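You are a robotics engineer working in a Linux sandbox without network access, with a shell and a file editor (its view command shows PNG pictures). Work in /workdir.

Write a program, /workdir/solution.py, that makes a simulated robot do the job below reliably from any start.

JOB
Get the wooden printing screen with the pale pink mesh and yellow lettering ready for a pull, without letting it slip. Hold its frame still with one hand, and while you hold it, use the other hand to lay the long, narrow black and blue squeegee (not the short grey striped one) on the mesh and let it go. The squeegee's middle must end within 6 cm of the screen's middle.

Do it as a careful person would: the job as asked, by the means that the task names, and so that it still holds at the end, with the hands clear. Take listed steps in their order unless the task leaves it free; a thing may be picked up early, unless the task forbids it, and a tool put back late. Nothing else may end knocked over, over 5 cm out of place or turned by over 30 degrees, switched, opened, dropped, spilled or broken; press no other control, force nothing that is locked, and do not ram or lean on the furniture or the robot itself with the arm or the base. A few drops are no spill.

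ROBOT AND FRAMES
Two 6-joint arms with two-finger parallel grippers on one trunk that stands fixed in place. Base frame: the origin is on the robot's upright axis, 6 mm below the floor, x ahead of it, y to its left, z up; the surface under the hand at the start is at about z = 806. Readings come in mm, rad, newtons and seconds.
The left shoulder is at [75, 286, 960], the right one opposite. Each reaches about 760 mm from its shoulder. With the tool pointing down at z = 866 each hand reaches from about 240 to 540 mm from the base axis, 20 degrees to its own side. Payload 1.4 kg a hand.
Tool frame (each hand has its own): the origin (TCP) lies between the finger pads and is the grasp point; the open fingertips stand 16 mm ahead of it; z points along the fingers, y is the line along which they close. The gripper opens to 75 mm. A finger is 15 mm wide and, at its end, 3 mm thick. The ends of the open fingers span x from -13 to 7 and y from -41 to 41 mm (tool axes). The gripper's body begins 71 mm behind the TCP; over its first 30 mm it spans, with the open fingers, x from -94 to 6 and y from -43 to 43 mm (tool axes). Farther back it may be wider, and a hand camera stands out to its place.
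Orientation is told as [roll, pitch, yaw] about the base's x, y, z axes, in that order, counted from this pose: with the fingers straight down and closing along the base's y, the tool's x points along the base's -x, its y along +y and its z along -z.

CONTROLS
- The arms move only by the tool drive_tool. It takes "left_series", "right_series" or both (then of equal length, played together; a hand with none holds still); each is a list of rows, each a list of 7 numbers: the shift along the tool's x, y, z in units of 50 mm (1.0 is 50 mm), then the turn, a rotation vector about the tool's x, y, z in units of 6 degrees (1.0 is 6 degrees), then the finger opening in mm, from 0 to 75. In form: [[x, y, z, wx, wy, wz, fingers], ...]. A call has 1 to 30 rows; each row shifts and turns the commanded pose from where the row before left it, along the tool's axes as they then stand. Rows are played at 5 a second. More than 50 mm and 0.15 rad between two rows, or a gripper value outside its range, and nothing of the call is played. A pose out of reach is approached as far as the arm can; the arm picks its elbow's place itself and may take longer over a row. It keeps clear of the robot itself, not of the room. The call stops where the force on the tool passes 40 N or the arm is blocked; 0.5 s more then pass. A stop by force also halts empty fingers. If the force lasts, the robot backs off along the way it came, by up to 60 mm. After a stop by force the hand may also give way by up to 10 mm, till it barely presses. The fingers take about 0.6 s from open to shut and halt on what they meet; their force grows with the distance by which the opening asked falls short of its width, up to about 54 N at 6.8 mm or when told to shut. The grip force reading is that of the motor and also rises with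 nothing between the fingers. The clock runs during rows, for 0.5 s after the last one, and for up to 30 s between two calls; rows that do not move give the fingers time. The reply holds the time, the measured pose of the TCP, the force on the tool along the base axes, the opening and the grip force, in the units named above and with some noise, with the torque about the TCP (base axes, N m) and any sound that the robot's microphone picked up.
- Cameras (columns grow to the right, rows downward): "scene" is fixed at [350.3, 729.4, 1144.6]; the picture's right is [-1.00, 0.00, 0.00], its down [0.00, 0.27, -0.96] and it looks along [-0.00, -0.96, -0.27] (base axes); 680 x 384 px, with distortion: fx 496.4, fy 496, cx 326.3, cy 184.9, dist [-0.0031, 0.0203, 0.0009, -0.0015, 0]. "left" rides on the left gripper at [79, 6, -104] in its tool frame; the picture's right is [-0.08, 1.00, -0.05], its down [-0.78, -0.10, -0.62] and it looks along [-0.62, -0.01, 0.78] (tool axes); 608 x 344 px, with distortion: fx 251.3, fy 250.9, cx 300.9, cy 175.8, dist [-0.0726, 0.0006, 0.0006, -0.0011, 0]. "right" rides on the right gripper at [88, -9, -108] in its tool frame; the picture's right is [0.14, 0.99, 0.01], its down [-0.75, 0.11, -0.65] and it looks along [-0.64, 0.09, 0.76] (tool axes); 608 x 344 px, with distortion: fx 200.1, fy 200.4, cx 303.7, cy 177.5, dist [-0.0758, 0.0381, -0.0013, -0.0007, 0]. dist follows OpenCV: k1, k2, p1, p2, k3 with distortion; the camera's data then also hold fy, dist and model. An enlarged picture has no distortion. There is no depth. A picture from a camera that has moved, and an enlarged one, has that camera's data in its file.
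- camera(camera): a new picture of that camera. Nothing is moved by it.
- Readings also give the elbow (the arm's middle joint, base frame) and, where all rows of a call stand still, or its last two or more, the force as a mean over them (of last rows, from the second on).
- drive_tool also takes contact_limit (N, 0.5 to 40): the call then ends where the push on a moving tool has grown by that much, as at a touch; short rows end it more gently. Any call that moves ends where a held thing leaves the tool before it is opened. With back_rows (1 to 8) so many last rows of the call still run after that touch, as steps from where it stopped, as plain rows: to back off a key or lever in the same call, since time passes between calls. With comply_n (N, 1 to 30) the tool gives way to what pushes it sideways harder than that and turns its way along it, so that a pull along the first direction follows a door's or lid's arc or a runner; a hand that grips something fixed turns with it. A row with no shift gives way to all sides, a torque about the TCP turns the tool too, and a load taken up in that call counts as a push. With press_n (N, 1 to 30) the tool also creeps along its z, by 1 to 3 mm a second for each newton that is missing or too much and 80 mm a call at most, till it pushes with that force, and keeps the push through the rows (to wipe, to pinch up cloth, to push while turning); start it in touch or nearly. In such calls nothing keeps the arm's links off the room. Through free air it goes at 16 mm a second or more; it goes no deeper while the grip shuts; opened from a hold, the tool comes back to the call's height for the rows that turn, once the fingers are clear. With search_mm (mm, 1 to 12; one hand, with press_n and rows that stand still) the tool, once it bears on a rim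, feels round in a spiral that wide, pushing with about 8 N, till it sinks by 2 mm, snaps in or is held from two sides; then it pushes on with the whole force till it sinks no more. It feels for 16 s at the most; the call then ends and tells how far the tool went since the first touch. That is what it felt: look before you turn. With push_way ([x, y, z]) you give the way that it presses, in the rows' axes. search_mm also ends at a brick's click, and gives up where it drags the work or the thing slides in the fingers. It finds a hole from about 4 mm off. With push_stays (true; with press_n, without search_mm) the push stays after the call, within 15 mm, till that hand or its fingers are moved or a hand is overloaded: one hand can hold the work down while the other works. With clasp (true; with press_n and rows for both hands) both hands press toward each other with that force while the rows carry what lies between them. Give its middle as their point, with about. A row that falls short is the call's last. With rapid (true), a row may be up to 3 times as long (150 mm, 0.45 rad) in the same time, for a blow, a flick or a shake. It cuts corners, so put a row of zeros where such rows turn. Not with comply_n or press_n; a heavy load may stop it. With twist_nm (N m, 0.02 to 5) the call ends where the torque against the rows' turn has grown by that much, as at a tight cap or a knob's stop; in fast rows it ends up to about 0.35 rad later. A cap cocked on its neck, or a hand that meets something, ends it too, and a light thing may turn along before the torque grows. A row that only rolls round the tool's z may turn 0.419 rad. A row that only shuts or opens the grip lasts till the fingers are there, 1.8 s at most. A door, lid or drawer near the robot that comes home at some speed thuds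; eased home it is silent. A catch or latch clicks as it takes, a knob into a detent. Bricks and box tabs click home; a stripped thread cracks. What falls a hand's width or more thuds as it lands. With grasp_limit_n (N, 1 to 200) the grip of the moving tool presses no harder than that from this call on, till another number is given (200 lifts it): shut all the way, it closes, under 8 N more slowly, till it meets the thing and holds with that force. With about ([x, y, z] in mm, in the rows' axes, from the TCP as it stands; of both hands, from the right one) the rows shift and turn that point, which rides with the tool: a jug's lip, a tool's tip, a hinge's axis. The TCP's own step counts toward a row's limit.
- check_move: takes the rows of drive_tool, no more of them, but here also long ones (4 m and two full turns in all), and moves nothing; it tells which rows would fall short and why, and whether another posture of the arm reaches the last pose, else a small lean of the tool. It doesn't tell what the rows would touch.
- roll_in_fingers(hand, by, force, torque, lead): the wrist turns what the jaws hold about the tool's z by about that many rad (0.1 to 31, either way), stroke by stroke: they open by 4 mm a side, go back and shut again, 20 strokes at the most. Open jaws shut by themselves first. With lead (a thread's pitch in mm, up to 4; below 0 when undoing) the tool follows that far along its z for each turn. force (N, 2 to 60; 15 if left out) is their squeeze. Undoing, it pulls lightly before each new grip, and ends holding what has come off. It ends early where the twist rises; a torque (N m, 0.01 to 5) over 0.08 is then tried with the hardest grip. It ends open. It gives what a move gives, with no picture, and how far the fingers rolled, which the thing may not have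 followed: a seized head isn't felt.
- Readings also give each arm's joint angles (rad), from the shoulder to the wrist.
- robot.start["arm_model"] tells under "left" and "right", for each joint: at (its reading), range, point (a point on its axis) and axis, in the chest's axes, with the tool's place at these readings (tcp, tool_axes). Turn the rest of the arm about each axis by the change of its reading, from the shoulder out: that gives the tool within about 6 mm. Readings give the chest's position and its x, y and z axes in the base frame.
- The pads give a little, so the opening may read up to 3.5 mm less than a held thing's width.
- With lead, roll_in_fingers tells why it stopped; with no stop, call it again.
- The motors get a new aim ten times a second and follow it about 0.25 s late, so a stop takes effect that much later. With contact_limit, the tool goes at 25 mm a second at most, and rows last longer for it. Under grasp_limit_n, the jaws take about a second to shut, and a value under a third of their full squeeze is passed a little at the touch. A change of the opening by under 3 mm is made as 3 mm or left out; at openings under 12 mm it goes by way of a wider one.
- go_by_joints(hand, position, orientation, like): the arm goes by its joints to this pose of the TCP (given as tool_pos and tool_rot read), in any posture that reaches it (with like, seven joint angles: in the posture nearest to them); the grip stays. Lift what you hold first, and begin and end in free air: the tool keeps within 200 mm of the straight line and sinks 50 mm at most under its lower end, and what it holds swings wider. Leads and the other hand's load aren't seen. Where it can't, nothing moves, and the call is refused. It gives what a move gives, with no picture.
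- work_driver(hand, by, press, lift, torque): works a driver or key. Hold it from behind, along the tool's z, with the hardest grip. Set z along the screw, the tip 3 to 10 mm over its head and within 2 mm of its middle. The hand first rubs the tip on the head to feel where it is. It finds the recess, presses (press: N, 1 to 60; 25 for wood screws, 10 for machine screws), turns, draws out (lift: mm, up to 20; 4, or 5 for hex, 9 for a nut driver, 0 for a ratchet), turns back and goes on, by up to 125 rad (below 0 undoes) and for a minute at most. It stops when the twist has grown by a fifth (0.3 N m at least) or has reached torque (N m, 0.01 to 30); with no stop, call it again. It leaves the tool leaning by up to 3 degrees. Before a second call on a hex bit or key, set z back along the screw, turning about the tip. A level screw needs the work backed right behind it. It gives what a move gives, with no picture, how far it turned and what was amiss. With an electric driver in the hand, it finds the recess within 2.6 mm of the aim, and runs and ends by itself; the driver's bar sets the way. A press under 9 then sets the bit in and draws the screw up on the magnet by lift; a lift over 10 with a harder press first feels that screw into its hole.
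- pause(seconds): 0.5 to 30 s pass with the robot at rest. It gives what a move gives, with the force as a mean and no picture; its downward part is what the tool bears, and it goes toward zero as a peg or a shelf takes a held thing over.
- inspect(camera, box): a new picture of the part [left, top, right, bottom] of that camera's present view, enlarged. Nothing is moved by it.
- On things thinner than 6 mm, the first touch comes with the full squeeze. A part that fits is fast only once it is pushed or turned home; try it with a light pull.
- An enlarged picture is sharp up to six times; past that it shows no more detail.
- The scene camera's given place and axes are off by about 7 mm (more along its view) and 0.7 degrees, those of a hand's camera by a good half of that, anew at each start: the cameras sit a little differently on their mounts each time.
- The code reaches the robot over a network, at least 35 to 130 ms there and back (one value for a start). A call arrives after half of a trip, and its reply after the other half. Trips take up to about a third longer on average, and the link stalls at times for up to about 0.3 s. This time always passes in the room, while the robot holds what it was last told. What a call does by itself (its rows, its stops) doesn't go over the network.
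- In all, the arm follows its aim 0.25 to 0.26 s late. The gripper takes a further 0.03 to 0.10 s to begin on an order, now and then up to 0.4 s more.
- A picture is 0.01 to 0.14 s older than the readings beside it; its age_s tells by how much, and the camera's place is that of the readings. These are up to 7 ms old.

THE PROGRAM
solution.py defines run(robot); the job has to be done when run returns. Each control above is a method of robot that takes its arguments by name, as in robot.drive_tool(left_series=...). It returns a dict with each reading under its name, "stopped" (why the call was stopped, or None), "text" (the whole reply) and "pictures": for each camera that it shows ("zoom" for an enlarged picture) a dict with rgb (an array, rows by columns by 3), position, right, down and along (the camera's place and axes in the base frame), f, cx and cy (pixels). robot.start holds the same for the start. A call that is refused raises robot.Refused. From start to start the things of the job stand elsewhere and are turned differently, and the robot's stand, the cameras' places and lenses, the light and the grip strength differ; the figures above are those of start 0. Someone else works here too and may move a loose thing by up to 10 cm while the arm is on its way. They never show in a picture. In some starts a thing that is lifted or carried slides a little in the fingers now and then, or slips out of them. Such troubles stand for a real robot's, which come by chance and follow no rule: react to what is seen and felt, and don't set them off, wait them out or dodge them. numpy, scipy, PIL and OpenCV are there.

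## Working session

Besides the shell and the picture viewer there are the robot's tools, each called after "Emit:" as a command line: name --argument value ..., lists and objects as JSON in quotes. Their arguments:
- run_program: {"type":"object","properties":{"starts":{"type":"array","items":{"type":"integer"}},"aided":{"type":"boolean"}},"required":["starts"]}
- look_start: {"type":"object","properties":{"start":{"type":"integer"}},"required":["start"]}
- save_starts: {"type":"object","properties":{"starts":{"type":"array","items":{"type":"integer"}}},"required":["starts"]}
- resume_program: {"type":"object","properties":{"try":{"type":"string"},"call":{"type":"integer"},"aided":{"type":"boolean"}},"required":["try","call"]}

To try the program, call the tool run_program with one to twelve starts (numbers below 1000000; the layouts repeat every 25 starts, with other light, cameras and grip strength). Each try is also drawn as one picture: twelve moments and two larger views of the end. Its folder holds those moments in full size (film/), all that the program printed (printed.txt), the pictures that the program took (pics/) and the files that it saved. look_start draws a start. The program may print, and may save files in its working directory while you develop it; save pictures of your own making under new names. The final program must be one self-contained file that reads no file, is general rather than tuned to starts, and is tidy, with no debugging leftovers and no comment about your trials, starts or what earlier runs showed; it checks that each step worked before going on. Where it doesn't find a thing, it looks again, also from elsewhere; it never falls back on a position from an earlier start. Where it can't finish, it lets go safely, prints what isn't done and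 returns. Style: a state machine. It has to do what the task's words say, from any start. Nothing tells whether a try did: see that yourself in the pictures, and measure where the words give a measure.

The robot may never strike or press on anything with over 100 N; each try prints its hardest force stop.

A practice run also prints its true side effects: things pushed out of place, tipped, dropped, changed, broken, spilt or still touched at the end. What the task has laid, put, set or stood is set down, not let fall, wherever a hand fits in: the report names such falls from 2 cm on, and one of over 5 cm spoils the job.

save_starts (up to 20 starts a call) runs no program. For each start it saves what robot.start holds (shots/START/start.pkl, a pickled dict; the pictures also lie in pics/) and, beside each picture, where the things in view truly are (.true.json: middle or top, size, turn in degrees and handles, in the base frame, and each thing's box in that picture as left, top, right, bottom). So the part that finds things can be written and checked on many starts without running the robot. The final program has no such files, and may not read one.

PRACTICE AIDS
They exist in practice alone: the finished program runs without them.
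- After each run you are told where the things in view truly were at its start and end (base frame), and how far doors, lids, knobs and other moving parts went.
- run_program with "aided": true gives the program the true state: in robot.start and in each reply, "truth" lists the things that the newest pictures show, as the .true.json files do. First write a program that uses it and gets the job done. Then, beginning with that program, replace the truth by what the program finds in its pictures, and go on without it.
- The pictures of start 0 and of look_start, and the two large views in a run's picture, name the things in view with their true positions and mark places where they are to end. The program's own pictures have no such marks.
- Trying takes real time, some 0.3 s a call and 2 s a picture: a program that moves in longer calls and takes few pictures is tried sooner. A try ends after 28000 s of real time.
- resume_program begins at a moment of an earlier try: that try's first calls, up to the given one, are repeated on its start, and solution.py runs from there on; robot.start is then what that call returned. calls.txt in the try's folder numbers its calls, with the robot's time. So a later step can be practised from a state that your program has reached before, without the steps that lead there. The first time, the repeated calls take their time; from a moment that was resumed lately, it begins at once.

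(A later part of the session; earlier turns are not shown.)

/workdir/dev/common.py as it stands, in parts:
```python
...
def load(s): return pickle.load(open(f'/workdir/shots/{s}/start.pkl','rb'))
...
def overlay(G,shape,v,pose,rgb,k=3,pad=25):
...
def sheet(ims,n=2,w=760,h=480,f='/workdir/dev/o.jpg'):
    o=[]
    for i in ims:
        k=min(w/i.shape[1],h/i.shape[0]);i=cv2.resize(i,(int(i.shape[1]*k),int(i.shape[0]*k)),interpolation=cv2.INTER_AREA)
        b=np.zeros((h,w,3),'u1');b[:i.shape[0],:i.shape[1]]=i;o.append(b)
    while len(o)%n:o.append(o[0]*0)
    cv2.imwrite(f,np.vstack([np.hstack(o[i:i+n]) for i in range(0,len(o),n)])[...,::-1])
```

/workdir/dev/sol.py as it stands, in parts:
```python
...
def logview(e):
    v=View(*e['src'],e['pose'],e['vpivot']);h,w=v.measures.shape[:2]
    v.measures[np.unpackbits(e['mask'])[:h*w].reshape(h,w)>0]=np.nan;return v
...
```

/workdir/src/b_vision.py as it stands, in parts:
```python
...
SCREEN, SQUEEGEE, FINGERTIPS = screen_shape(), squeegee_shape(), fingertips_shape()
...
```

```bash
cd /workdir && cat src/c_plan.py; cat runs/006_start9/trace.txt
```

```text
# ---------------------------------------------------------------- what the arms can reach

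PINCH = np.array([-3.0, 0.0, 6.0])  # where the fingertips bear on a low thing, in tool axes
TIP_CORNERS = np.array([[6.0, 0.0, 16.0], [-9.0, 0.0, 16.0]])
LOOK_HEIGHT, HOVER_HEIGHT, CARRY_HEIGHT = 110.0, 42.0, 50.0  # over the pose of a grip or of laying down

Posture = namedtuple("Posture", "shoulder elbow knuckle wrist outward slack")


class Arm:
    """An arm's links: a turning base, three joints in one upright plane, then a sideways joint and a roll."""

    # Balls round the fingers and the gripper's body (tool axes), then the radii of all of the arm's balls.
    HAND_BALLS = np.array([[0, 36, 2], [0, -36, 2], [-16, 42, -35], [-16, -42, -35], [-30, 35, -68],
                           [-30, -35, -68], [-60, 0, -88], [-44, 0, -125], [-44, 0, -165]], float)
    RADII = np.array([14, 14, 26, 26, 40, 40, 42, 36, 36] + [22, 14] + [40, 44, 42, 42, 46, 52, 46], float)

    def __init__(self, model, chest, camera_place):
        points, axes = np.array(model["point"]) + chest, np.array(model["axis"])
        tool = shift(np.array(model["tcp"]) + chest)
        tool[:3, :3] = np.transpose(model["tool_axes"])
        wrist = points[5] + axes[5] * dot(points[6] - points[5], axes[5])
        self.base = xyz(*points[0, :2], points[1, 2])
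        self.shoulder_offset = length(points[1] - self.base)
        self.upper, self.fore = length(points[3] - points[1]), length(points[4] - points[3])
        self.link = length(wrist - points[4])
        self.wrist = carry(inverse(tool), [wrist])
        self.camera_place = camera_place
        bend = np.arccos(dot(unit(points[4] - points[3]), unit(wrist - points[4])))
        self.bend_range = np.array(model["range"][4]) + bend - model["at"][4]
        self.roll_limit = min(np.abs(model["range"][6]))
        self.skew = np.zeros(3)  # the turn from the tool's axes as they are read to where the camera shows them

    def as_read(self, tool):
        return turn_about(place_of(tool), -self.skew) @ tool

    def posture(self, tool):
        """The joints' places for tool poses. Slack is the room left to the limits, in mm or half degrees."""
        tool = self.as_read(tool)
        wrist, way = carry(tool, self.wrist)[..., 0, :], tool[..., :3, 2]
        radial = unit((wrist - self.base) * (1, 1, 0))
        sideways = np.cross(UP, radial)
        link = unit(way - sideways * dot(way, sideways)[..., None])
        shoulder, knuckle = self.base + self.shoulder_offset * radial, wrist - self.link * link
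        span, line = length(knuckle - shoulder), unit(knuckle - shoulder)
        along = (span ** 2 + self.upper ** 2 - self.fore ** 2) / (2 * span)
        above = np.sqrt(np.maximum(self.upper ** 2 - along ** 2, 0))
        elbow = shoulder + line * along[..., None] + np.cross(line, sideways) * above[..., None]
        fore, outward = unit(knuckle - elbow), np.cross(link, sideways)
        bend = np.arctan2(dot(np.cross(fore, link), sideways), dot(fore, link))
        roll = np.arccos(np.clip(-dot(tool[..., :3, 0], outward), -1, 1))
        angles = np.min([self.bend_range[1] - bend, bend - self.bend_range[0], self.roll_limit - roll], 0)
        slack = np.min([self.upper + self.fore - 6 - span, span - 150, angles / (0.5 * DEG)], 0)
        return Posture(shoulder, elbow, knuckle, wrist, outward, slack)

    def slack(self, tool, height=0.0):
        """The slack both at the tool poses and that much higher."""
        return np.minimum(self.posture(tool).slack, self.posture(raised(tool, height)).slack)

    def heading(self, tool):
        """Where the hand faces, counted so that going from one value to another never passes the wrist's stops."""
        offset = place_of(tool) - self.base
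        bearing = np.arctan2(offset[..., 1], offset[..., 0])
        return bearing + wrap(heading_of(tool @ DOWNWARD) - bearing)

    def balls(self, tool):
        """The centres of balls, of RADII, that cover the hand, its camera and the arm."""
        joints = self.posture(tool)
        hand = np.vstack([self.HAND_BALLS, self.camera_place, self.camera_place * (0.45, 1, 1.05)])
        links = [joints.wrist + 60 * joints.outward]
        links += [joints.knuckle + share * (joints.elbow - joints.knuckle) for share in np.linspace(0, 1, 5)]
        links += [(joints.elbow + joints.shoulder) / 2]
        return np.concatenate([carry(tool, hand), np.stack(links, -2)], -2)

    def within_reach(self, tool, slack):
        """The pose, drawn toward the shoulder as far as it takes to reach it."""
        inward = unit((self.base - self.posture(tool).wrist) * (1, 1, 0))
        options = shift(np.arange(0, 200, 2.0)[:, None] * inward) @ tool
        return options[np.argmax(np.minimum(self.posture(options).slack, slack))]


def gap_to_arm(centres, radii, arm_balls):
    apart = length(centres[..., :, None, :] - arm_balls)
    return (apart - radii[:, None] - Arm.RADII).min((-1, -2))


def gap_to_trunk(balls):
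    """The gap to the beam that bears the arms."""
    beyond = np.maximum(balls[..., ::2] - (135, 870), 0)
    return (length(beyond) - Arm.RADII).min(-1)


def depth_within(corners, points):
    """How far inside an outline on the table each point is; below 0 outside it."""
    starts, _, outward = sides(corners)
    return (dot(starts, outward) - points @ outward.T).min(-1)


def gap_to_bars(screen, points):
    """How far each point is from the frame's bars, seen from above."""
    local = carry(inverse(screen), points)
    return np.maximum(depth_within(FRAME_INNER, local), -depth_within(FRAME_OUTER, local))


def shortfall(value, least, comfortable):
    """A cost that is 0 for a comfortable value, 4 for the least that will do, and UNUSABLE below that."""
    return 4 * (np.maximum(comfortable - value, 0) / (comfortable - least)) ** 2 + UNUSABLE * (value < least)


# ---------------------------------------------------------------- choosing the grips and the place

UNUSABLE = 1e4


def grid(*choices):
    return np.array(list(product(*choices)), float).T


def grip_on(along, flip, lean, tip_height):
    """The tool's pose, in a long thing's own axes, for a grip across it that leans along it."""
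    axes = turn(xyz(z=flip * np.pi)) @ turn(xyz(y=-lean)) @ DOWNWARD @ shift(-PINCH)
    lowest = carry(axes, TIP_CORNERS)[..., 2].min(-1)
    return shift(xyz(along, 0, tip_height - lowest)) @ axes


def frame_holds(arm, screen):
    """Grips across the frame's bars, in the screen's axes, and their costs."""
    holds, costs = [], []
    for start, end, _ in zip(*sides((FRAME_OUTER + FRAME_INNER) / 2)):
        along, flip, lean = grid(np.arange(55, length(end - start) - 52, 28), (0, 1), np.array([0, 12, 24]) * DEG)
        holds.append(lying(start, np.arctan2(*(end - start)[1::-1])) @ grip_on(along, flip, lean, 8.0))
        costs.append((lean / (22 * DEG)) ** 2)
    holds, costs = np.concatenate(holds), np.concatenate(costs)
    facing_the_middle = dot(holds[:, :3, 0], unit(place_of(holds)))
    tools = screen @ holds
    costs += 1 - facing_the_middle + shortfall(arm.slack(tools, HOVER_HEIGHT), 16, 40)
    return holds, costs + shortfall(gap_to_trunk(arm.balls(tools)), 15, 50)


def squeegee_grips(arm, squeegee, screen):
    """Grips across the squeegee where it lies, in its axes, and their costs."""
    along, flip, lean = grid(np.arange(-60, 61, 15), (0, 1), np.array([-15, 0, 12, 22, 32]) * DEG)
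    grips = grip_on(along, flip, lean, 1.5)
    tools = squeegee @ grips
    fingers = carry(tools, xyz(*grid((-20, 6), (-44, 44)), 5))
    crowding = np.maximum(12 - gap_to_bars(screen, fingers).min(-1), 0)
    costs = (along / 20) ** 2 + ((lean - 6 * DEG) / (20 * DEG)) ** 2 + (crowding / 4) ** 2
    costs += shortfall(arm.slack(tools, HOVER_HEIGHT), 4, 36)
    return grips, costs + shortfall(gap_to_trunk(arm.balls(tools)), 15, 50)


def squeegee_corners(pose):
    return carry(pose, xyz(*(grid((1, -1), (1, -1)).T * SQUEEGEE_HALF).T))


def lowest_point(pose):
    return squeegee_corners(pose)[..., 2].min(-1)


def room_on_mesh(spot):
    """The gap from the squeegee to the frame, for its pose in the screen's axes."""
    return depth_within(FRAME_INNER, squeegee_corners(spot)).min(-1)


def mesh_spots(arm, screen):
    """Poses to let the squeegee go in, in the screen's axes, and their costs: best in the middle and flat."""
    nearer = np.arctan2(*carry(inverse(screen), [arm.base])[0, 1::-1])
    offsets = [(0, 0)] + list(product((14, 28, 40), nearer + np.array([-70, -35, 0, 35, 70]) * DEG))
    index, flip, skew, roll = grid(range(len(offsets)), (0, 1), np.arange(-36, 37, 9) * DEG, np.arange(-20, 21, 5) * DEG)
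    offset, way = np.array(offsets)[index.astype(int)].T
    middle = xyz(offset * np.cos(way), offset * np.sin(way), 1 + SQUEEGEE_HALF[1] * np.abs(np.sin(roll)))
    spots = lying(middle, skew + flip * np.pi) @ turn(xyz(roll))
    costs = (offset / 18) ** 2 + (roll / (4.5 * DEG)) ** 2 + (skew / (60 * DEG)) ** 2
    costs += shortfall(room_on_mesh(spots), 12, 36)
    return spots[costs < UNUSABLE], costs[costs < UNUSABLE]


def cheapest(costs, count):
    """The indices, per axis, of the cheapest usable entries."""
    order = np.argsort(costs, axis=None)[:count]
    return np.unravel_index(order[costs.flat[order] < UNUSABLE], costs.shape)


def only(pose):
    return pose[None], np.zeros(1)


Plan = namedtuple("Plan", "hold grip spot")


def best_plan(holder, layer, screen, squeegee, holds, grips, spots):
    """The cheapest hold, grip and spot that go together, or None. Each kind comes as (poses, costs)."""
    (holds, hold_costs), (grips, grip_costs), (spots, spot_costs) = holds, grips, spots
    taking, laying = squeegee @ grips, screen @ spots[:, None] @ grips
    camera_height = carry(laying, [layer.camera_place])[..., 0, 2] - place_of(screen)[2]
    costs = spot_costs[:, None] + grip_costs + 2 * shortfall(layer.slack(laying, CARRY_HEIGHT), 2, 32)
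    costs += shortfall(camera_height - BAR_HEIGHT, 20, 32) + ((layer.heading(laying) - layer.heading(taking)) / 2) ** 4
    spot, grip = cheapest(costs, 300)
    hold, = cheapest(hold_costs, 60)
    if not len(spot) or not len(hold):
        return None
    over = raised(laying[spot, grip], CARRY_HEIGHT)
    nearing = shift(0.3 * (place_of(squeegee) - place_of(screen)) * (1, 1, 0)) @ over
    tools = np.array([taking[grip], nearing, over, laying[spot, grip]])
    load = carry(tools @ inverse(grips[grip]), xyz(np.linspace(-1, 1, 5) * SQUEEGEE_HALF[0], 0, 10))
    centres, radii = np.concatenate([layer.balls(tools), load], -2), np.r_[Arm.RADII, np.zeros(5)]
    gaps = np.array([gap_to_arm(centres, radii, balls).min(0) for balls in holder.balls(screen @ holds[hold])])
    totals = hold_costs[hold, None] + costs[spot, grip] + shortfall(gaps, 12, 70)
    i, j = cheapest(totals, 1)
    return Plan(holds[hold[i[0]]], grips[grip[j[0]]], spots[spot[j[0]]]) if len(i) else None


find_screen #0 t0 w 75.0 75.0
  L0 scene S sup 0.92 n 147 err [ 0.7 13.8 -7.7] -1.2 truetilt 0 tilt [-0.3  0. ] t14.3
find_squeegee #2 t1 w 75.0 75.0
    mv l [ 39.8 -48.4  19.2] err [-3.3  3.9  0.5] [-0.2  0.7 -0. ] F [-5.7, 2.7, -3.5]
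  L1 left S sup 0.83 n 112 err [ -3.3 -11.2   8.7] -2.7 truetilt 0 tilt [1.8 3.5] t2.6
  L2 left Q sup 0.98 n 63 err [ 7.4  1.  -6.6] -3.9 truetilt 0 tilt [1. 2.] t4.1
reach_for_frame #5 t18 w 75.0 75.0
  PLAN hold [174. -71.] h7| grip s0 l22 h2->-65| off [0. 0.] skew 18 roll 0 room 40 slack 118
    mv r [  -0.6 -199.3  -78.1] err [-0.8  0.1 -0.6] [-0.1  0.3 -0.3] F [2.2, 2.3, 1.5]
  L3 right S sup 0.88 n 111 err [-5.4  7.4  2.2] 0.7 truetilt 0 tilt [-2.9 -1.5] t4.5
    mv r [  3.9 -11.8 -68.9] err [4. 1. 3.] [-0.2 -0.6  0.3] F [-0.5, 0.6, 1.5]
    mv r [-4. -1. -3.] err [-0.7 -0.1 -0.6] [ 0.1 -0.1 -0. ] F [1.3, 1.1, 1.9]
  L4 right S sup 0.86 n 92 err [-2.3  2.6 -7.8] 0.9 truetilt 0 tilt [-1.1  0.1] t4.9
    mv r [ 1.6  0.  -5.2] err [-1.   0.5  1.1] [-0.1 -0.3 -0.2] F [-0.8, 0.8, 1.4]
    mv r [  1.   -0.5 -43.1] err [ 0.5 -0.3  4.4] [0.2 0.1 0.2] F [-3.0, 1.2, 8.6]
    mv r [-0.5  0.3 -4.4] err [ 0.6 -0.4  4.2] [0.1 0.1 0.2] F [-3.6, 0.5, 13.2]
    mv r [-0.6  0.4 -4.2] err [ 0.5 -0.1  4. ] [0.1 0.2 0.1] F [-2.8, -0.1, 16.5]
grip_frame #16 t51 w 75.0 74.9
  L5 right S sup 0.84 n 81 err [-3.6  2.5 -9.7] 1.0 truetilt 0 tilt [0.8 0. ] t2.8
    mv r [-1.6  1.2 -0.1] err [ 1.6 -0.4 -0. ] [0.8 0.1 0.3] F [3.3, -2.4, 14.5]
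    mv r [-1.6  0.4  0. ] err [ 1.4 -0.1  0.4] [ 0.1 -0.3  0.3] F [4.2, -4.4, 16.9]
    mv r [-1.4  0.1 -0.4] err [ 1.3 -0.2  0.4] [ 0.2 -0.3  0.2] F [2.2, -3.1, 16.0]
  TRUE peach [316.0, -78.0, 812.0] -173.0 0 [800.0, 825.0]
reach_for_frame #23 t67 w 75.0 74.9
  PLAN hold [174. -71.] h9| grip s0 l22 h2->-63| off [0. 0.] skew 18 roll 0 room 40 slack 119
    mv r [ 0.   0.  83.9] err [ -6.8  -1.  -21.2] [-2.1  1.  -0.8] F [-0.3, -1.8, -2.4]
    mv r [ 6.8  1.  21.2] err [-0.7 -0.6 -0.5] [-0.7 -0.4 -0.2] F [-1.4, 0.8, -2.5]
    mv r [ 2.3 -4.9 24.5] err [-1.3 -0.5 -0.2] [ 0.5 -0.2 -0.1] F [0.2, 1.7, -3.2]
  L6 right S sup 0.88 n 120 err [-2.8  2.2 -5.4] 1.3 truetilt 0 tilt [0.3 0.2] t4.0
    mv r [ -0.6   3.1 -65.1] err [5.5 0.6 6. ] [ 0.4 -0.5  0.3] F [-2.3, -1.0, 0.8]
    mv r [-5.5 -0.6 -6. ] err [ 0.1  0.6 -1.3] [0.2 0.  0.4] F [0.0, -1.9, 2.0]
  L7 right S sup 0.86 n 92 err [-3.9  4.3 -8.3] 1.9 truetilt 0 tilt [-1.  -0.3] t4.0
    mv r [ 1.6 -0.6 -5.3] err [0.2 0.7 0.5] [-0.7 -0.  -0.4] F [-0.3, 0.3, 2.0]
    mv r [ -0.2  -0.7 -42.5] err [0.8 0.2 4.9] [-0.3 -0.5  0.1] F [0.2, -0.6, 6.8]
    mv r [-0.8 -0.2 -4.9] err [1.1 0.1 4.3] [ 0.3 -0.3 -0. ] F [-1.2, 0.6, 11.4]
    mv r [-1.1 -0.1 -4.3] err [ 1.  -0.   4.1] [ 0.3 -0.3 -0. ] F [-2.2, -0.1, 14.6]
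grip_frame #36 t92 w 75.0 74.8
  L8 right S sup 0.83 n 79 err [-3.8  3.2 -9.1] 1.6 truetilt 0 tilt [0.7 0.1] t3.1
    mv r [-2.4  0.4  0.4] err [ 2.2  0.2 -0.4] [ 0.8 -0.   0.5] F [-1.5, -0.4, 13.8]
    mv r [-2.2 -0.2  0.4] err [ 1.7  0.3 -0.2] [0.6 0.  0. ] F [2.1, -3.3, 13.4]
    mv r [-1.7 -0.3  0.2] err [1.4 0.5 0.2] [-0.1 -0.1 -0.2] F [2.7, -3.6, 14.2]
  TRUE peach [316.0, -77.0, 812.0] -173.0 0 [800.0, 825.0]
reach_for_squeegee #42 t106 w 75.0 26.3
  PLAN hold [174. -71.] h9| grip s0 l22 h2->-63| off [0. 0.] skew 18 roll 0 room 40 slack 119
    mv l [  1.1 202.6 -75.3] err [ 5.7 -3.6  3.2] [ 0.5 -0.7  0. ] F [0.3, -0.6, 2.5]
  L9 left S sup 0.79 n 46 err [-21.6  13.3 -25.1] -3.3 truetilt 0 tilt [-2.5 -0.3] t3.2
  L10 left Q sup 0.95 n 52 err [ 9.5 12.6  5.4] -2.4 truetilt 0 tilt [-1.1  0.2] t3.0
    mv l [  2.7   9.4 -62.6] err [ 0.5 -0.4  0.9] [-0.2 -0.5 -0.3] F [-1.5, -1.3, 1.6]
  L11 left S sup 0.84 n 25 err [-19.7   3.2  -8.7] -2.7 truetilt 0 tilt [-0.9  0.6] t2.9
  L12 left Q sup 0.94 n 50 err [ 1.2 10.9  5.2] -2.5 truetilt 0 tilt [-0.9  0.4] t2.4
    mv l [-9.   0.4 -0.9] err [-0.7 -1.5 -4.9] [-0.6  0.8  0.1] F [3.7, 2.2, -0.3]
    mv l [0.7 1.5 4.9] err [-0.1  0.2 -0.8] [-0.   0.3  0. ] F [2.3, 0.5, -0.7]
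    mv l [  0.1  -0.2 -13.2] err [1.2 1.2 5.9] [ 0.6 -0.9  0.1] F [-0.2, 0.0, 1.8]
    mv l [ -1.2  -1.2 -25.9] err [-1.4  2.4 -1. ] [ 0.2 -0.1  0.2] F [0.0, -1.0, 2.7]
grip_squeegee #52 t130 w 75.0 26.3
  L13 left Q sup 0.93 n 51 err [ 0.7 11.   5.2] -2.3 truetilt 0 tilt [-1.1  0.3] t0.7
  touch [ 0.   0.4 -6.5] [-1.8, -1.8, 6.2]
  TRUE long  [331.0, 429.0, 811.0] -173.0 0 [800.0, 822.0]
lift #56 t136 w 51.7 26.3
  TRUE long  [321.0, 423.0, 844.0] -173.0 3 [826.0, 861.0]
    mv l [ 0.  0. 50.] err [ -9.   -5.7 -16. ] [-1.8  2.6 -0.1] F [2.2, 1.3, -5.3]
  TRUE long  [329.0, 427.0, 858.0] -173.0 1 [846.0, 870.0]
    mv l [ 9.   5.7 16. ] err [-1.3 -1.7 -0.8] [-0.6  0.1 -0.1] F [0.5, 0.3, -5.6]
bring_over_mesh #58 t139 w 51.7 26.3
  TRUE long  [329.0, 426.0, 858.0] -173.0 1 [846.0, 870.0]
  L14 left S sup 0.86 n 27 err [-19.8   5.2  -6.8] -2.8 truetilt 0 tilt [-0.7  0.5] t2.9
  L15 left Q sup 0.95 n 32 err [ 0.  10.4  7.4] -2.9 truetilt 1 tilt [-1.5  0.2] t0.9
  inhand pinch [-0.   0.  14.1] -> [-1.8  0.3 14. ] rot [-0.9  0.3  0.4]
  PLAN hold [174. -71.] h9| grip s-2 l22 h4->-64| off [0. 0.] skew 18 roll 0 room 40 slack 110
  TRUE long  [325.0, -43.0, 841.0] 120.0 7 [818.0, 863.0]
    mv l [ -15.2 -507.7  -10.6] err [ 6.2 12.4 -7.5] [ 2.1 -1.2  0.5] F [-4.2, 8.5, -2.7]
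bring_over_mesh #61 t150 w 51.7 26.3
  TRUE long  [325.0, -43.0, 840.0] 120.0 7 [818.0, 863.0]
  L16 left S sup 0.86 n 65 err [ -9.5 -20.2   9.6] -2.5 truetilt 0 tilt [ 4.4 -1.5] t3.2
  L17 left Q sup 0.94 n 34 err [ -4.9 -20.5   6. ] -3.1 truetilt 7 tilt [-7.3  3.2] t0.7
  inhand pinch [-1.8  0.3 14. ] -> [ 0.7  0.2 14.9] rot [-0.8 -0.5 -0.1]
  PLAN hold [174. -71.] h5| grip s1 l22 h-64->-68| off [0. 0.] skew 18 roll 0 room 40 slack 107
  TRUE long  [323.0, -41.0, 857.0] 120.0 8 [831.0, 883.0]
    mv l [ 0.   0.  29.2] err [ -1.5   2.3 -11.8] [1.5 0.9 0.1] F [0.7, -0.9, -4.9]
  TRUE long  [327.0, -46.0, 872.0] 120.0 6 [851.0, 894.0]
    mv l [ 1.5 -2.3 11.8] err [ 1.6 -2.4  3.9] [-0.6 -0.4 -0. ] F [4.5, -3.9, -3.6]
  TRUE long  [314.0, -75.0, 871.0] 115.0 1 [857.0, 884.0]
    mv l [-13.4 -27.4 -11.5] err [ 0.1 -1.6 10.4] [-0.5 -1.   0.1] F [-0.5, 0.6, -1.5]
bring_over_mesh #66 t159 w 51.7 26.3
  L18 left S sup 0.77 n 56 err [ -7.7 -19.9   8.8] -2.5 truetilt 0 tilt [0.3 0.3] t3.0
  L19 left Q sup 0.90 n 27 err [ -5.7 -23.1   7.3] -2.5 truetilt 1 tilt [0.3 0.4] t0.7
  inhand pinch [ 0.7  0.2 14.9] -> [ 2.8  0.  15.1] rot [ 0.4  0.  -0.1]
lay_down #68 t160 w 51.7 26.3
  TRUE long  [313.0, -75.0, 851.0] 115.0 1 [839.0, 864.0]
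    mv l [ -0.3   1.6 -22. ] err [-0.2 -0.9  2.5] [ 0.   0.2 -0.2] F [-1.5, 2.8, -0.4]
  TRUE long  [313.0, -75.0, 835.0] 115.0 1 [822.0, 847.0]
    mv l [  0.2   0.9 -16.5] err [ 0.6 -1.  -0.3] [ 0.   0.2 -0.2] F [0.8, -1.2, -0.6]
  TRUE long  [312.0, -74.0, 823.0] 115.0 1 [811.0, 836.0]
    mv l [ -0.6   1.  -11.7] err [-0.5  0.6  0.4] [-0.   0.  -0.1] F [0.4, -1.6, -0.8]
  TRUE long  [312.0, -74.0, 814.0] 115.0 1 [802.0, 825.0]
  touch [  0.6  -0.5 -10.3] [-0.5, 0.7, 3.2]
let_squeegee_go #72 t170 w 51.7 26.3
  TRUE long  [312.0, -74.0, 813.0] 115.0 0 [802.0, 824.0]
    mv l [ 0.  0. 42.] err [ -2.5   2.7 -15. ] [ 0.9  0.6 -0.1] F [-0.2, 0.0, -1.3]
    mv l [ 2.5 -2.7 15. ] err [0.9 0.4 0.2] [ 0.1  0.1 -0. ] F [0.5, -0.3, -2.5]
check_result #75 t174 w 74.8 26.3
    mv l [ 0.  0. 90.] err [ 0.5  1.5 -1.5] [ 0.1  0.  -0. ] F [0.6, -2.4, -2.3]
  L20 left S sup 0.79 n 62 err [ -5.8 -15.    9.2] -2.3 truetilt 0 tilt [ 0.1 -0.1] t2.8
  L21 left Q sup 0.98 n 49 err [ -4.4 -18.2   6.7] -3.0 truetilt 0 tilt [-0.8  0.1] t1.5
The squeegee's middle is 4 mm from the screen's.
let_frame_go #78 t177 w 74.8 26.3
    mv l [ 20.5 314.2  38.2] err [ 0.2 -1.   3.5] [-0.7 -0.2 -0.4] F [1.3, -1.9, 0.2]
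    mv r [  0.   0. 130.] err [ -9.    6.4 -20.7] [ 3.2  2.9 -0.7] F [0.1, 1.2, -2.0]
    mv r [ 9.  -6.4 20.7] err [0.1 0.1 0.5] [ 0.4  0.2 -0.2] F [1.4, -0.4, -1.3]
  mount [(3, array([ 1.8, -1. , -4.2]), array([4.2, 1.9, 0. ])), (6, array([-4.1,  4.2,  1.1]), array([-3.3, -1.4,  0. ]))]
Done: the squeegee lies in the middle of the mesh and both hands are clear.
```

```bash
cd /workdir && sed -n 14,26p runs/006_start9/calls.txt | cut -c1-400; ls runs/006_start9 runs/006_start9/film; cat runs/006_start3/trace.txt
```

```text
14 49.1 s drive_tool
15 50.0 s drive_tool
16 50.8 s drive_tool
17 51.9 s pause
18 52.0 s camera
19 56.0 s drive_tool
20 56.8 s drive_tool
21 57.6 s drive_tool
22 63.8 s drive_tool
23 66.6 s drive_tool
24 72.2 s drive_tool
25 73.2 s drive_tool
26 74.0 s drive_tool
runs/006_start9:
calls.txt
film
film.png
log.pkl
pics
printed.txt
solution.py
trace.txt

runs/006_start9/film:
00_0s.png
01_17s.png
02_39s.png
03_58s.png
04_72s.png
05_88s.png
06_99s.png
07_119s.png
08_135s.png
09_168s.png
10_187s.png
11_192s.png
find_screen #0 t0 w 74.9 74.9
  L0 scene S sup 0.91 n 146 err [-6.4 -4.4  8.4] 0.1 truetilt 0 tilt [ 0.  -0.4] t12.0
find_squeegee #2 t1 w 74.9 74.9
    mv l [ 61.4 167.7  19.5] err [-1.2  0.2 -3.4] [0.4 0.8 0.4] F [2.1, -1.2, 0.8]
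  L1 left S sup 0.85 n 108 err [-5.  -2.  -1.7] -1.5 truetilt 0 tilt [ 0.1 -0.1] t3.2
  L2 left Q sup 0.99 n 39 err [ 21.4 -12.8 -20. ] -1.2 truetilt 0 tilt [-0.  -3.5] t4.3
reach_for_frame #5 t17 w 74.9 74.9
  PLAN hold [123. 122.] h26| grip s45 l32 h-89->3| off [  3.6 -13.5] skew -27 roll 15 room 19 slack 13
    mv r [  91.4 -157.   -42.4] err [-2.7  1.3  2.4] [-0.2  0.1 -0.2] F [-5.8, 2.1, -2.9]
  L3 right S sup 0.82 n 111 err [-1.6  1.4 -7.2] -1.9 truetilt 0 tilt [ 0.6 -3.1] t3.2
    mv r [  5.9   7.6 -77. ] err [ 4.4 -1.1  3.4] [ 0.4 -0.8  0.3] F [-0.2, -1.0, 2.0]
    mv r [-4.4  1.1 -3.4] err [ 1.5 -0.8 -0.5] [ 0.1  0.1 -0. ] F [1.6, -0.4, 1.2]
  L4 right S sup 0.82 n 70 err [ 4.1  3.2 -1.8] -1.7 truetilt 0 tilt [0.2 0.1] t4.1
    mv r [ -2.3   1.2 -40.7] err [-1.   0.9 -0.4] [-0.1  0.1  0. ] F [0.0, -1.0, 1.5]
grip_frame #13 t45 w 74.9 74.9
  L5 right S sup 0.82 n 50 err [2.5 0.4 6. ] -2.6 truetilt 0 tilt [2.5 1.8] t2.9
    mv r [-3.2 -2.7 12.8] err [ -3.4   1.5 -10.4] [0.3 1.3 0. ] F [6.7, -1.1, -1.2]
    mv r [ 3.4 -1.5 10.4] err [-0.9  0.4 -0.6] [-0.2 -0.1 -0.1] F [2.9, -0.4, -1.9]
    mv r [ 0.9 -0.4  0.6] err [-1.8  0.1 -0.6] [-0.2  0.2 -0.1] F [0.3, 1.2, -1.9]
  TRUE peach [489.0, -189.0, 811.0] 116.0 0 [799.0, 824.0]
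reach_for_squeegee #19 t57 w 74.9 26.0
  PLAN hold [123. 122.] h24| grip s45 l32 h-89->1| off [  4.4 -13.3] skew -27 roll 15 room 19 slack 15
    mv l [211.1  10.8 -76.5] err [ 1.6 -1.9  9.6] [-0.1 -1.  -0.1] F [-9.1, -0.4, -2.4]
  L6 left S sup 0.96 n 67 err [-4.8 -4.4 -8.6] -1.6 truetilt 0 tilt [-0.6  0.9] t3.0
  L7 left Q sup 0.99 n 54 err [ 0.6 -4.1 -5.1] -1.4 truetilt 0 tilt [0.1 0.9] t2.5
    mv l [-32.5  10.8 -75.2] err [-1.1 -1.2 -8.5] [-0.5  1.4 -0.2] F [6.4, 0.4, -0.2]
    mv l [1.1 1.2 8.5] err [ 0.7 -0.2  0.9] [-0.  -0.3 -0.2] F [8.7, 0.8, -0.5]
  L8 left S sup 0.93 n 54 err [ 1.2 -8.9 -3.3] -1.7 truetilt 0 tilt [ 0.2 -0.1] t2.9
  L9 left Q sup 0.98 n 63 err [ 1.3 -4.4 -3.5] -1.4 truetilt 0 tilt [-0.5  0.1] t2.9
    mv l [  2.   -0.9 -13. ] err [ 3.4  0.9 10.6] [ 0.2 -1.7  0. ] F [-5.0, 0.1, 1.2]
    mv l [ -3.4  -0.9 -30.6] err [-0.5 -0.4  0. ] [ 0.2  0.1 -0.1] F [-5.8, -0.4, 2.1]
grip_squeegee #28 t82 w 74.9 25.7
  L10 left Q sup 0.94 n 59 err [ 0.8 -5.8 -4.6] -1.6 truetilt 0 tilt [-0.4 -0.1] t0.9
  touch [ 0.6  0.2 -6.9] [2.0, 0.5, 5.6]
  TRUE long  [514.0, 193.0, 810.0] 91.0 0 [799.0, 821.0]
lift #32 t89 w 51.7 25.7
  TRUE long  [505.0, 196.0, 826.0] 91.0 4 [811.0, 841.0]
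    mv l [ 0.  0. 50.] err [ -8.9   2.2 -31.4] [ 1.1  3.5 -0.2] F [-5.0, 0.3, -3.9]
  TRUE long  [514.0, 195.0, 859.0] 91.0 1 [846.0, 872.0]
    mv l [ 8.9 -2.2 31.4] err [0.4 3.1 1.5] [ 0.9 -0.1  0. ] F [2.5, 0.0, -3.1]
bring_over_mesh #34 t92 w 51.7 25.7
  L11 left S sup 0.58 n 17 err [ 7.1 -6.9 -0.8] -3.9 truetilt 0 tilt [-2.3  0.8] t2.8
  L12 left Q sup 0.92 n 37 err [ 0.6 -4.6 -3.3] -1.0 truetilt 1 tilt [-1.2 -0.3] t0.8
  inhand pinch [46.8  0.  14.7] -> [46.8  0.4 17.6] rot [ 0.8 -0.3 -1. ]
  PLAN hold [123. 122.] h24| grip s47 l32 h-89->2| off [  4.4 -13.3] skew -27 roll 15 room 19 slack 13
  TRUE long  [511.0, 195.0, 868.0] 91.0 1 [855.0, 881.0]
    mv l [ 0.   0.  12.4] err [-2.   0.1 -3.5] [-0.   0.4 -0.1] F [0.4, 0.4, -4.1]
  TRUE long  [477.0, -166.0, 892.0] 177.0 13 [875.0, 909.0]
    mv l [ -81.  -412.6   12.1] err [-2.9  3.8 15.8] [ 0.2  0.1 -1. ] F [-5.7, 8.3, -4.7]
bring_over_mesh #38 t103 w 51.7 25.7
  L13 left S sup 0.66 n 56 err [ 0.9 -6.7  3.7] -1.1 truetilt 0 tilt [ 0.9 -0.3] t3.1
  L14 left Q sup 0.90 n 36 err [ 3.  -5.7  2.9] -1.6 truetilt 13 tilt [14.9 -0.8] t0.8
  inhand pinch [46.8  0.4 17.6] -> [46.3  0.6 16.8] rot [1.1 0.4 0. ]
lay_down #40 t104 w 51.7 25.7
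  TRUE long  [480.0, -176.0, 854.0] 179.0 13 [837.0, 871.0]
    mv l [  0.7 -11.7 -38.1] err [ 2.1 -1.9  0.5] [ 0.2 -0.   0. ] F [-6.0, 9.9, -2.3]
  TRUE long  [476.0, -171.0, 822.0] 179.0 12 [804.0, 840.0]
    mv l [ -2.1   1.9 -14.5] err [ -1.7   3.1 -15.3] [1.3 0.8 0. ] F [5.7, -6.4, -1.6]
  TRUE long  [477.0, -174.0, 832.0] 179.0 13 [815.0, 850.0]
    mv l [ 1.7 -3.1 15.3] err [-0.7  0.5 -5.3] [0.3 0.2 0.5] F [5.5, -5.8, -5.0]
  TRUE long  [480.0, -177.0, 833.0] 179.0 14 [815.0, 850.0]
    mv l [ 0.7 -0.5 -6.7] err [ 1.7 -2.9  5.9] [-0.6 -0.6  0.3] F [5.3, -8.1, -2.4]
  TRUE long  [478.0, -176.0, 831.0] 179.0 13 [814.0, 847.0]
    mv l [-1.7  2.9 -5.9] err [ 1.  -1.4  3.9] [-0.5 -0.3  0.2] F [3.8, -6.6, -2.5]
  TRUE long  [480.0, -179.0, 820.0] 179.0 14 [801.0, 839.0]
  touch [  1.8  -2.6 -12.1] [0.3, -0.6, -0.9]
let_squeegee_go #46 t117 w 51.7 25.7
  TRUE long  [480.0, -180.0, 812.0] 179.0 0 [801.0, 823.0]
    mv l [ 0.  0. 42.] err [ 1.1 -1.5 -9.3] [-0.  -0.1 -0. ] F [2.5, -3.3, -2.0]
    mv l [-1.1  1.5  9.3] err [ 0.   0.9 -2.9] [ 0.3  0.  -0. ] F [0.2, -0.3, -4.5]
check_result #49 t120 w 74.6 25.7
    mv l [-21.2  29.1  90. ] err [-0.7  1.   0. ] [ 0.2  0.  -0. ] F [0.7, 0.1, -2.8]
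  L15 left S sup 0.87 n 88 err [ 3.  -4.7  3.8] -1.2 truetilt 0 tilt [-0.1 -0.2] t2.7
  L16 left Q sup 0.99 n 56 err [ 8.5 -7.9 -1.1] -1.1 truetilt 0 tilt [-1. -0.] t1.7
The squeegee's middle is 5 mm from the screen's.
let_frame_go #52 t123 w 74.6 25.7
    mv l [-83.5 375.7  34.5] err [ 1.5 -1.4  5.6] [-0.9 -1.7  0.1] F [3.9, -2.3, 2.1]
    mv r [  0.    0.  114.3] err [ 0.5  0.2 -1.9] [0.  0.3 0. ] F [0.5, 0.0, -1.9]
  mount [(5, array([-3.4,  3.6,  0.2]), array([0.5, 0.3, 0. ])), (3, array([-1.2, -2.7, -0.8]), array([ 3.2, -1.1, -0.1]))]
Done: the squeegee lies in the middle of the mesh and both hands are clear.
```

```bash
cd /workdir && cat runs/006_start22/trace.txt; cat dev/sol.py dev/common.py
```

```text
find_screen #0 t0 w 75.1 75.1
  L0 scene S sup 0.88 n 142 err [-21.3   2.5   2.2] 1.0 truetilt 0 tilt [-0.1 -0.3] t12.8
find_squeegee #2 t1 w 75.1 75.1
    mv l [26.9 84.2  3.8] err [-0.5 -2.3 -1.4] [-0.1  0.7 -0.1] F [2.8, -1.7, -0.4]
  L1 left S sup 0.89 n 99 err [ -2.8   4.4 -13.3] 0.4 truetilt 0 tilt [-0.8 -0.8] t2.8
  L2 left Q sup 0.99 n 62 err [  7.5  -0.2 -10.2] -0.7 truetilt 0 tilt [ 0.9 -1.1] t4.3
reach_for_frame #5 t17 w 75.1 75.1
  PLAN hold [-173.  -43.] h-61| grip s-45 l32 h-42->6| off [-4.  13.4] skew -27 roll 15 room 19 slack 16
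    mv r [143.5 200.1 -90.4] err [-2.9 -1.6  0.9] [ 0.   0.3 -0.1] F [-7.9, -1.4, -2.0]
  L3 right S sup 0.99 n 54 err [-1.1  4.9  0.2] 2.2 truetilt 0 tilt [0.5 1.5] t3.6
    mv r [ 20.3   2.9 -71.8] err [5.6 0.7 5.2] [ 0.2 -1.  -0.2] F [-0.8, -0.9, 2.2]
    mv r [-5.6 -0.7 -5.2] err [-1.3  0.8 -1.7] [-0.1  0.1 -0. ] F [-3.5, -1.1, 1.1]
  L4 right S sup 0.98 n 36 err [-4.   3.9 -0.8] 2.3 truetilt 0 tilt [-0.9 -0.4] t4.2
    mv r [ 2.2 -3.9  2.5] err [-2.9  1.5 -2.8] [-0.3  0.4  0.3] F [-5.6, 1.0, -1.2]
    mv r [ 2.9 -1.5  2.8] err [ 1.6 -0.5  0.1] [-0.1 -0.   0.2] F [1.8, 1.5, -0.6]
    mv r [ -1.6   0.5 -42.1] err [ 2.  -1.   3.7] [-0.2 -0.4  0.2] F [1.1, 0.0, 2.1]
    mv r [-2.   1.  -3.7] err [-0.8 -1.  -0.7] [-0.1 -0.3 -0.2] F [-3.1, 0.4, 1.2]
grip_frame #16 t48 w 75.1 75.1
  L5 right S sup 0.95 n 23 err [-3.2  0.5 -1.1] 2.0 truetilt 0 tilt [0.  0.2] t3.5
    mv r [ 0.6 -1.5  1. ] err [-0.7  0.9 -1. ] [-0.1  0.   0.1] F [-2.9, 0.8, 0.5]
    mv r [ 0.7 -0.9  1. ] err [-1.   0.9 -1.5] [-0.1  0.2  0.1] F [-3.7, -0.2, 1.2]
    mv r [ 1.  -0.9  1.5] err [-1.3  0.3 -0.9] [ 0.1  0.4 -0.1] F [-6.9, 0.0, 1.5]
reach_for_squeegee #22 t60 w 75.1 26.6
  PLAN hold [-173.  -43.] h-60| grip s-45 l32 h-42->7| off [-4.  13.4] skew -27 roll 15 room 19 slack 4
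    mv l [196.9  12.  -83.5] err [-1.3  3.3  5.6] [ 0.6 -0.5  0.6] F [-11.2, -1.0, -2.3]
  L6 left S sup 0.93 n 91 err [ 2.7 -2.6 -4.5] -0.0 truetilt 0 tilt [ 0.6 -0.6] t2.8
  L7 left Q sup 0.96 n 62 err [ 4.4 -1.7 -6.8] -0.5 truetilt 0 tilt [-1.4  0.5] t2.9
    mv l [ -8.2 -11.4 -73.6] err [3.5 0.7 4.7] [-0.2 -0.7 -0.1] F [-4.2, 1.2, 2.0]
    mv l [-3.5 -0.7 -4.7] err [ 0.5  0.7 -1.3] [-0.1 -0.  -0. ] F [-1.0, 0.6, 0.3]
  L8 left S sup 0.90 n 76 err [ 1.2 -4.2 -8.7] 0.0 truetilt 0 tilt [-0.2  0.1] t3.2
  L9 left Q sup 0.98 n 64 err [ 3.2 -5.3 -6.9] -0.7 truetilt 0 tilt [-1.5  0.8] t2.9
    mv l [ -1.2  -2.4 -13.3] err [-1.  -1.1  1.2] [-0.3  0.2 -0.1] F [-0.7, 1.1, 3.0]
    mv l [  1.    1.1 -21.2] err [ 0.2 -0.9  0.5] [-0.1 -0.2 -0.1] F [-0.8, 1.3, 1.4]
grip_squeegee #31 t84 w 75.1 26.6
  L10 left Q sup 0.98 n 56 err [ 3.1 -5.5 -6.9] -0.8 truetilt 0 tilt [-1.4  0.5] t0.9
  touch [-1.   0.4 -6.2] [-0.2, 1.2, 4.9]
  TRUE long  [552.0, 192.0, 804.0] -41.0 0 [793.0, 815.0]
lift #35 t90 w 51.7 26.6
  TRUE long  [533.0, 194.0, 814.0] -41.0 5 [793.0, 836.0]
    mv l [ 0.  0. 50.] err [-17.7   2.7 -34.7] [0.7 5.1 0. ] F [0.4, 0.6, -5.3]
  TRUE long  [550.0, 193.0, 853.0] -41.0 0 [841.0, 865.0]
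    mv l [17.7 -2.7 34.7] err [-1.7  1.3  0.6] [0.3 0.1 0.1] F [-1.6, -0.4, -5.5]
bring_over_mesh #37 t93 w 51.7 26.6
  TRUE long  [550.0, 193.0, 854.0] -41.0 0 [842.0, 865.0]
  L11 left S sup 0.90 n 72 err [  1.7 -10.1  -6.8] -0.6 truetilt 0 tilt [0.2 0.2] t2.7
  L12 left Q sup 0.97 n 40 err [ 4.2 -5.  -7. ] -0.3 truetilt 0 tilt [-2.   0.2] t0.6
  inhand pinch [-43.9   0.   14.7] -> [-44.2   0.7  17.5] rot [1.1 1.  0.1]
  PLAN hold [-173.  -43.] h-60| grip s-44 l33 h-42->8| off [-4.  13.4] skew -27 roll 15 room 19 slack 12
  TRUE long  [526.0, -135.0, 871.0] 2.0 15 [852.0, 890.0]
    mv l [ -37.7 -362.6   11.9] err [2.  4.9 9.7] [ 1.2 -1.2 -1. ] F [-5.5, 8.4, -3.0]
bring_over_mesh #40 t102 w 51.7 26.6
  L13 left S sup 0.58 n 51 err [ 5.7 -1.9  1.8] 0.9 truetilt 0 tilt [-0.4 -1. ] t2.7
  L14 left Q sup 0.94 n 39 err [ 5.6 -2.2  1. ] 0.2 truetilt 15 tilt [13.4  2.1] t0.8
  inhand pinch [-44.2   0.7  17.5] -> [-44.3   0.4  17. ] rot [ 0.4 -0.4  0.3]
lay_down #42 t103 w 51.7 26.6
  TRUE long  [526.0, -139.0, 850.0] 3.0 16 [832.0, 868.0]
    mv l [ -2.   -5.2 -24.2] err [ 1.8 -0.   3.8] [ 0.5 -0.8  0.1] F [-1.3, 2.2, -0.6]
  TRUE long  [524.0, -141.0, 832.0] 3.0 17 [812.0, 851.0]
    mv l [ -1.8   0.  -17.8] err [ 0.6 -1.3  0.2] [ 0.1 -0.   0.2] F [2.0, -2.3, -0.5]
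  TRUE long  [523.0, -140.0, 820.0] 3.0 17 [800.0, 839.0]
    mv l [ -0.6   1.3 -12.2] err [-0.2 -0.1  0.4] [ 0.1 -0.   0.2] F [-0.2, -0.5, -0.8]
  TRUE long  [527.0, -146.0, 815.0] 3.0 18 [796.0, 834.0]
  touch [ 4.3 -4.7 -6.1] [2.4, -2.7, 0.9]
let_squeegee_go #46 t114 w 51.7 26.6
  TRUE long  [527.0, -151.0, 807.0] 3.0 0 [796.0, 818.0]
    mv l [ 0.  0. 42.] err [  0.4   1.3 -20.4] [0.3 0.3 0.1] F [0.6, 0.2, -1.8]
    mv l [-0.4 -1.3 20.4] err [ 1.2 -0.3  4.3] [-0.  0.  0.] F [0.4, 0.2, -1.6]
check_result #49 t118 w 74.5 26.6
    mv l [-24.4  26.5  90. ] err [ 0.2  0.9 -3.6] [0.2 0.2 0.2] F [-2.3, 2.4, -3.9]
  L15 left S sup 0.80 n 84 err [ 8.4 -0.9  1.7] 0.8 truetilt 0 tilt [-0.1  0.6] t2.7
  L16 left Q sup 0.95 n 62 err [10.1 -1.8 -4.8] 0.4 truetilt 0 tilt [-1.4  0.5] t1.7
The squeegee's middle is 14 mm from the screen's.
let_frame_go #52 t120 w 74.5 26.6
    mv l [-131.7  344.2   36.5] err [ 0.6 -1.9  3.2] [-0.6 -1.   0.2] F [2.2, -2.5, 0.8]
    mv r [  0.    0.  134.5] err [-1.7  0.4 -7.9] [ 0.2  1.2 -0.1] F [0.6, 0.6, -1.8]
    mv r [ 1.7 -0.4  7.9] err [0.9 0.1 0.2] [ 0.1  0.3 -0.1] F [3.6, 1.1, -0.9]
  mount [(5, array([-3.5,  1.3,  1.3]), array([-0.3, -0.4, -0. ])), (3, array([ 4.7,  0.4, -3.2]), array([-0.4,  1.3, -0. ]))]
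Done: the squeegee lies in the middle of the mesh and both hands are clear.
from common import *
import time
for f in sorted(glob.glob('/workdir/src/[a-e]_*.py')): exec(compile(open(f).read(),f,'exec'))
def tposes(t):
    a=t['peach printing screen'];b=t['long squeegee']
    return lying([*a['centre'][:2],a['foot_top_z'][0]],(a['yaw']+90)*DEG),lying([*b['centre'][:2],b['foot_top_z'][0]],b['yaw']*DEG)
def toolpose(d,h):
    T=shift(d[h+'_tool_pos']);T[:3,:3]=Rot.from_euler('xyz',d[h+'_tool_rot']).as_matrix();return T@DOWNWARD
def logview(e):
    v=View(*e['src'],e['pose'],e['vpivot']);h,w=v.measures.shape[:2]
    v.measures[np.unpackbits(e['mask'])[:h*w].reshape(h,w)>0]=np.nan;return v
def arms(d): return [Arm(d['arm_model'][h],np.array(d['chest position']),place_of(inverse(toolpose(d,h))@camera_pose(d['pictures'][h]))) for h in ('left','right')]
G=globals()
import pickle,json,numpy as np,cv2,sys,glob
from scipy.spatial.transform import Rotation as Rot
np.set_printoptions(precision=2,suppress=True,linewidth=170)
def truth(s):
    t={}
    for f in glob.glob(f'/workdir/shots/{s}/pics/*.true.json'):
        for x in json.load(open(f))['things']: t[x['name']]=x
    return t
def load(s): return pickle.load(open(f'/workdir/shots/{s}/start.pkl','rb'))
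def proj(p,P):
    R=np.array([p['right'],p['down'],p['along']]); q=(np.asarray(P,float)-p['position'])@R.T
    x=q[...,0]/q[...,2];y=q[...,1]/q[...,2]
    k1,k2,p1,p2,k3=p.get('dist',[0]*5); r=x*x+y*y; g=1+k1*r+k2*r*r+k3*r**3
    return np.stack([p['f']*(x*g+2*p1*x*y+p2*(r+2*x*x))+p['cx'],p.get('fy',p['f'])*(y*g+p1*(r+2*y*y)+2*p2*x*y)+p['cy']],-1)
def rz(a): return Rot.from_euler('z',a,degrees=True).as_matrix()
def overlay(G,shape,v,pose,rgb,k=3,pad=25):
    m,f,a,c=G['trace_edges'](shape,v,pose,2)
    p=v.project(G['carry'](pose,m))
    im=cv2.resize(rgb,None,fx=k,fy=k,interpolation=cv2.INTER_CUBIC)
    for x,y,w in zip(p,f,c):
        cv2.circle(im,tuple(np.int32((x+.5)*k)),2,(255,0,0),-1)
        if w>.3: cv2.circle(im,tuple(np.int32((y+.5)*k)),1,(0,255,0),-1)
    if len(p)==0: return im
    lo=np.maximum(p.min(0)-pad,0).astype(int)*k;hi=(p.max(0)+pad).astype(int)*k
    return im[lo[1]:hi[1],lo[0]:hi[0]]
def sheet(ims,n=2,w=760,h=480,f='/workdir/dev/o.jpg'):
    o=[]
    for i in ims:
        k=min(w/i.shape[1],h/i.shape[0]);i=cv2.resize(i,(int(i.shape[1]*k),int(i.shape[0]*k)),interpolation=cv2.INTER_AREA)
        b=np.zeros((h,w,3),'u1');b[:i.shape[0],:i.shape[1]]=i;o.append(b)
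    while len(o)%n:o.append(o[0]*0)
    cv2.imwrite(f,np.vstack([np.hstack(o[i:i+n]) for i in range(0,len(o),n)])[...,::-1])
```

View /workdir/runs/006_start9/film.png

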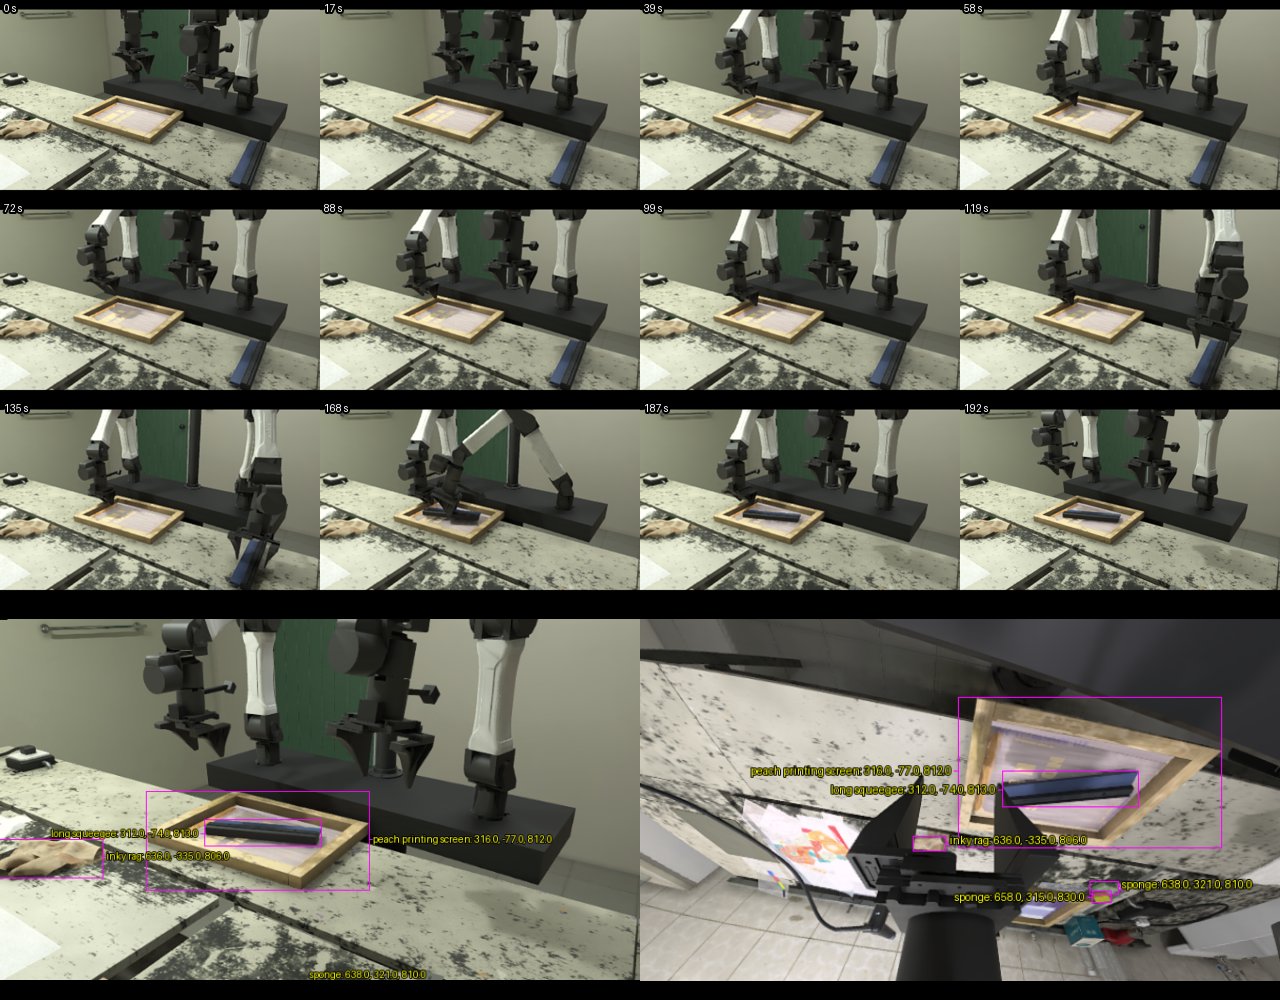

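```bash
cd /workdir; cat runs/006_start9/printed.txt; ls runs/006_start9/pics | head -50
```

```text
16 states; The squeegee's middle is 4 mm from the screen's. Done: the squeegee lies in the middle of the mesh and both hands are clear.
000_left.json
000_left.png
000_right.json
000_right.png
000_scene.json
000_scene.png
002_scene.json
002_scene.png
006_left.json
006_left.png
010_right.json
010_right.png
015_right.json
015_right.png
023_right.json
023_right.png
036_right.json
036_right.png
041_right.json
041_right.png
049_right.json
049_right.png
058_left.json
058_left.png
062_left.json
062_left.png
069_left.json
069_left.png
076_left.json
076_left.png
080_left.json
080_left.png
086_left.json
086_left.png
098_left.json
098_left.png
105_scene.json
105_scene.png
```

```bash
cd /workdir/dev && export OMP_NUM_THREADS=1 && cat > v.py <<'E'
from sol import *
run=sys.argv[1]; L=pickle.load(open(f'/workdir/runs/{run}/log.pkl','rb'))
ims=[]
for i in map(int,sys.argv[2:]):
    e=L[i]; v=logview(e)
    ims.append(overlay(G,SCREEN if e['name']=='S' else SQUEEGEE,v,e['res'][0],e['src'][0]['rgb'],pad=60))
sheet(ims,n=2 if len(ims)>1 else 1,w=900 if len(ims)>1 else 1500,h=520 if len(ims)>1 else 860)
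E
python3 v.py 006_start9 5
```

```text
(no output)
```

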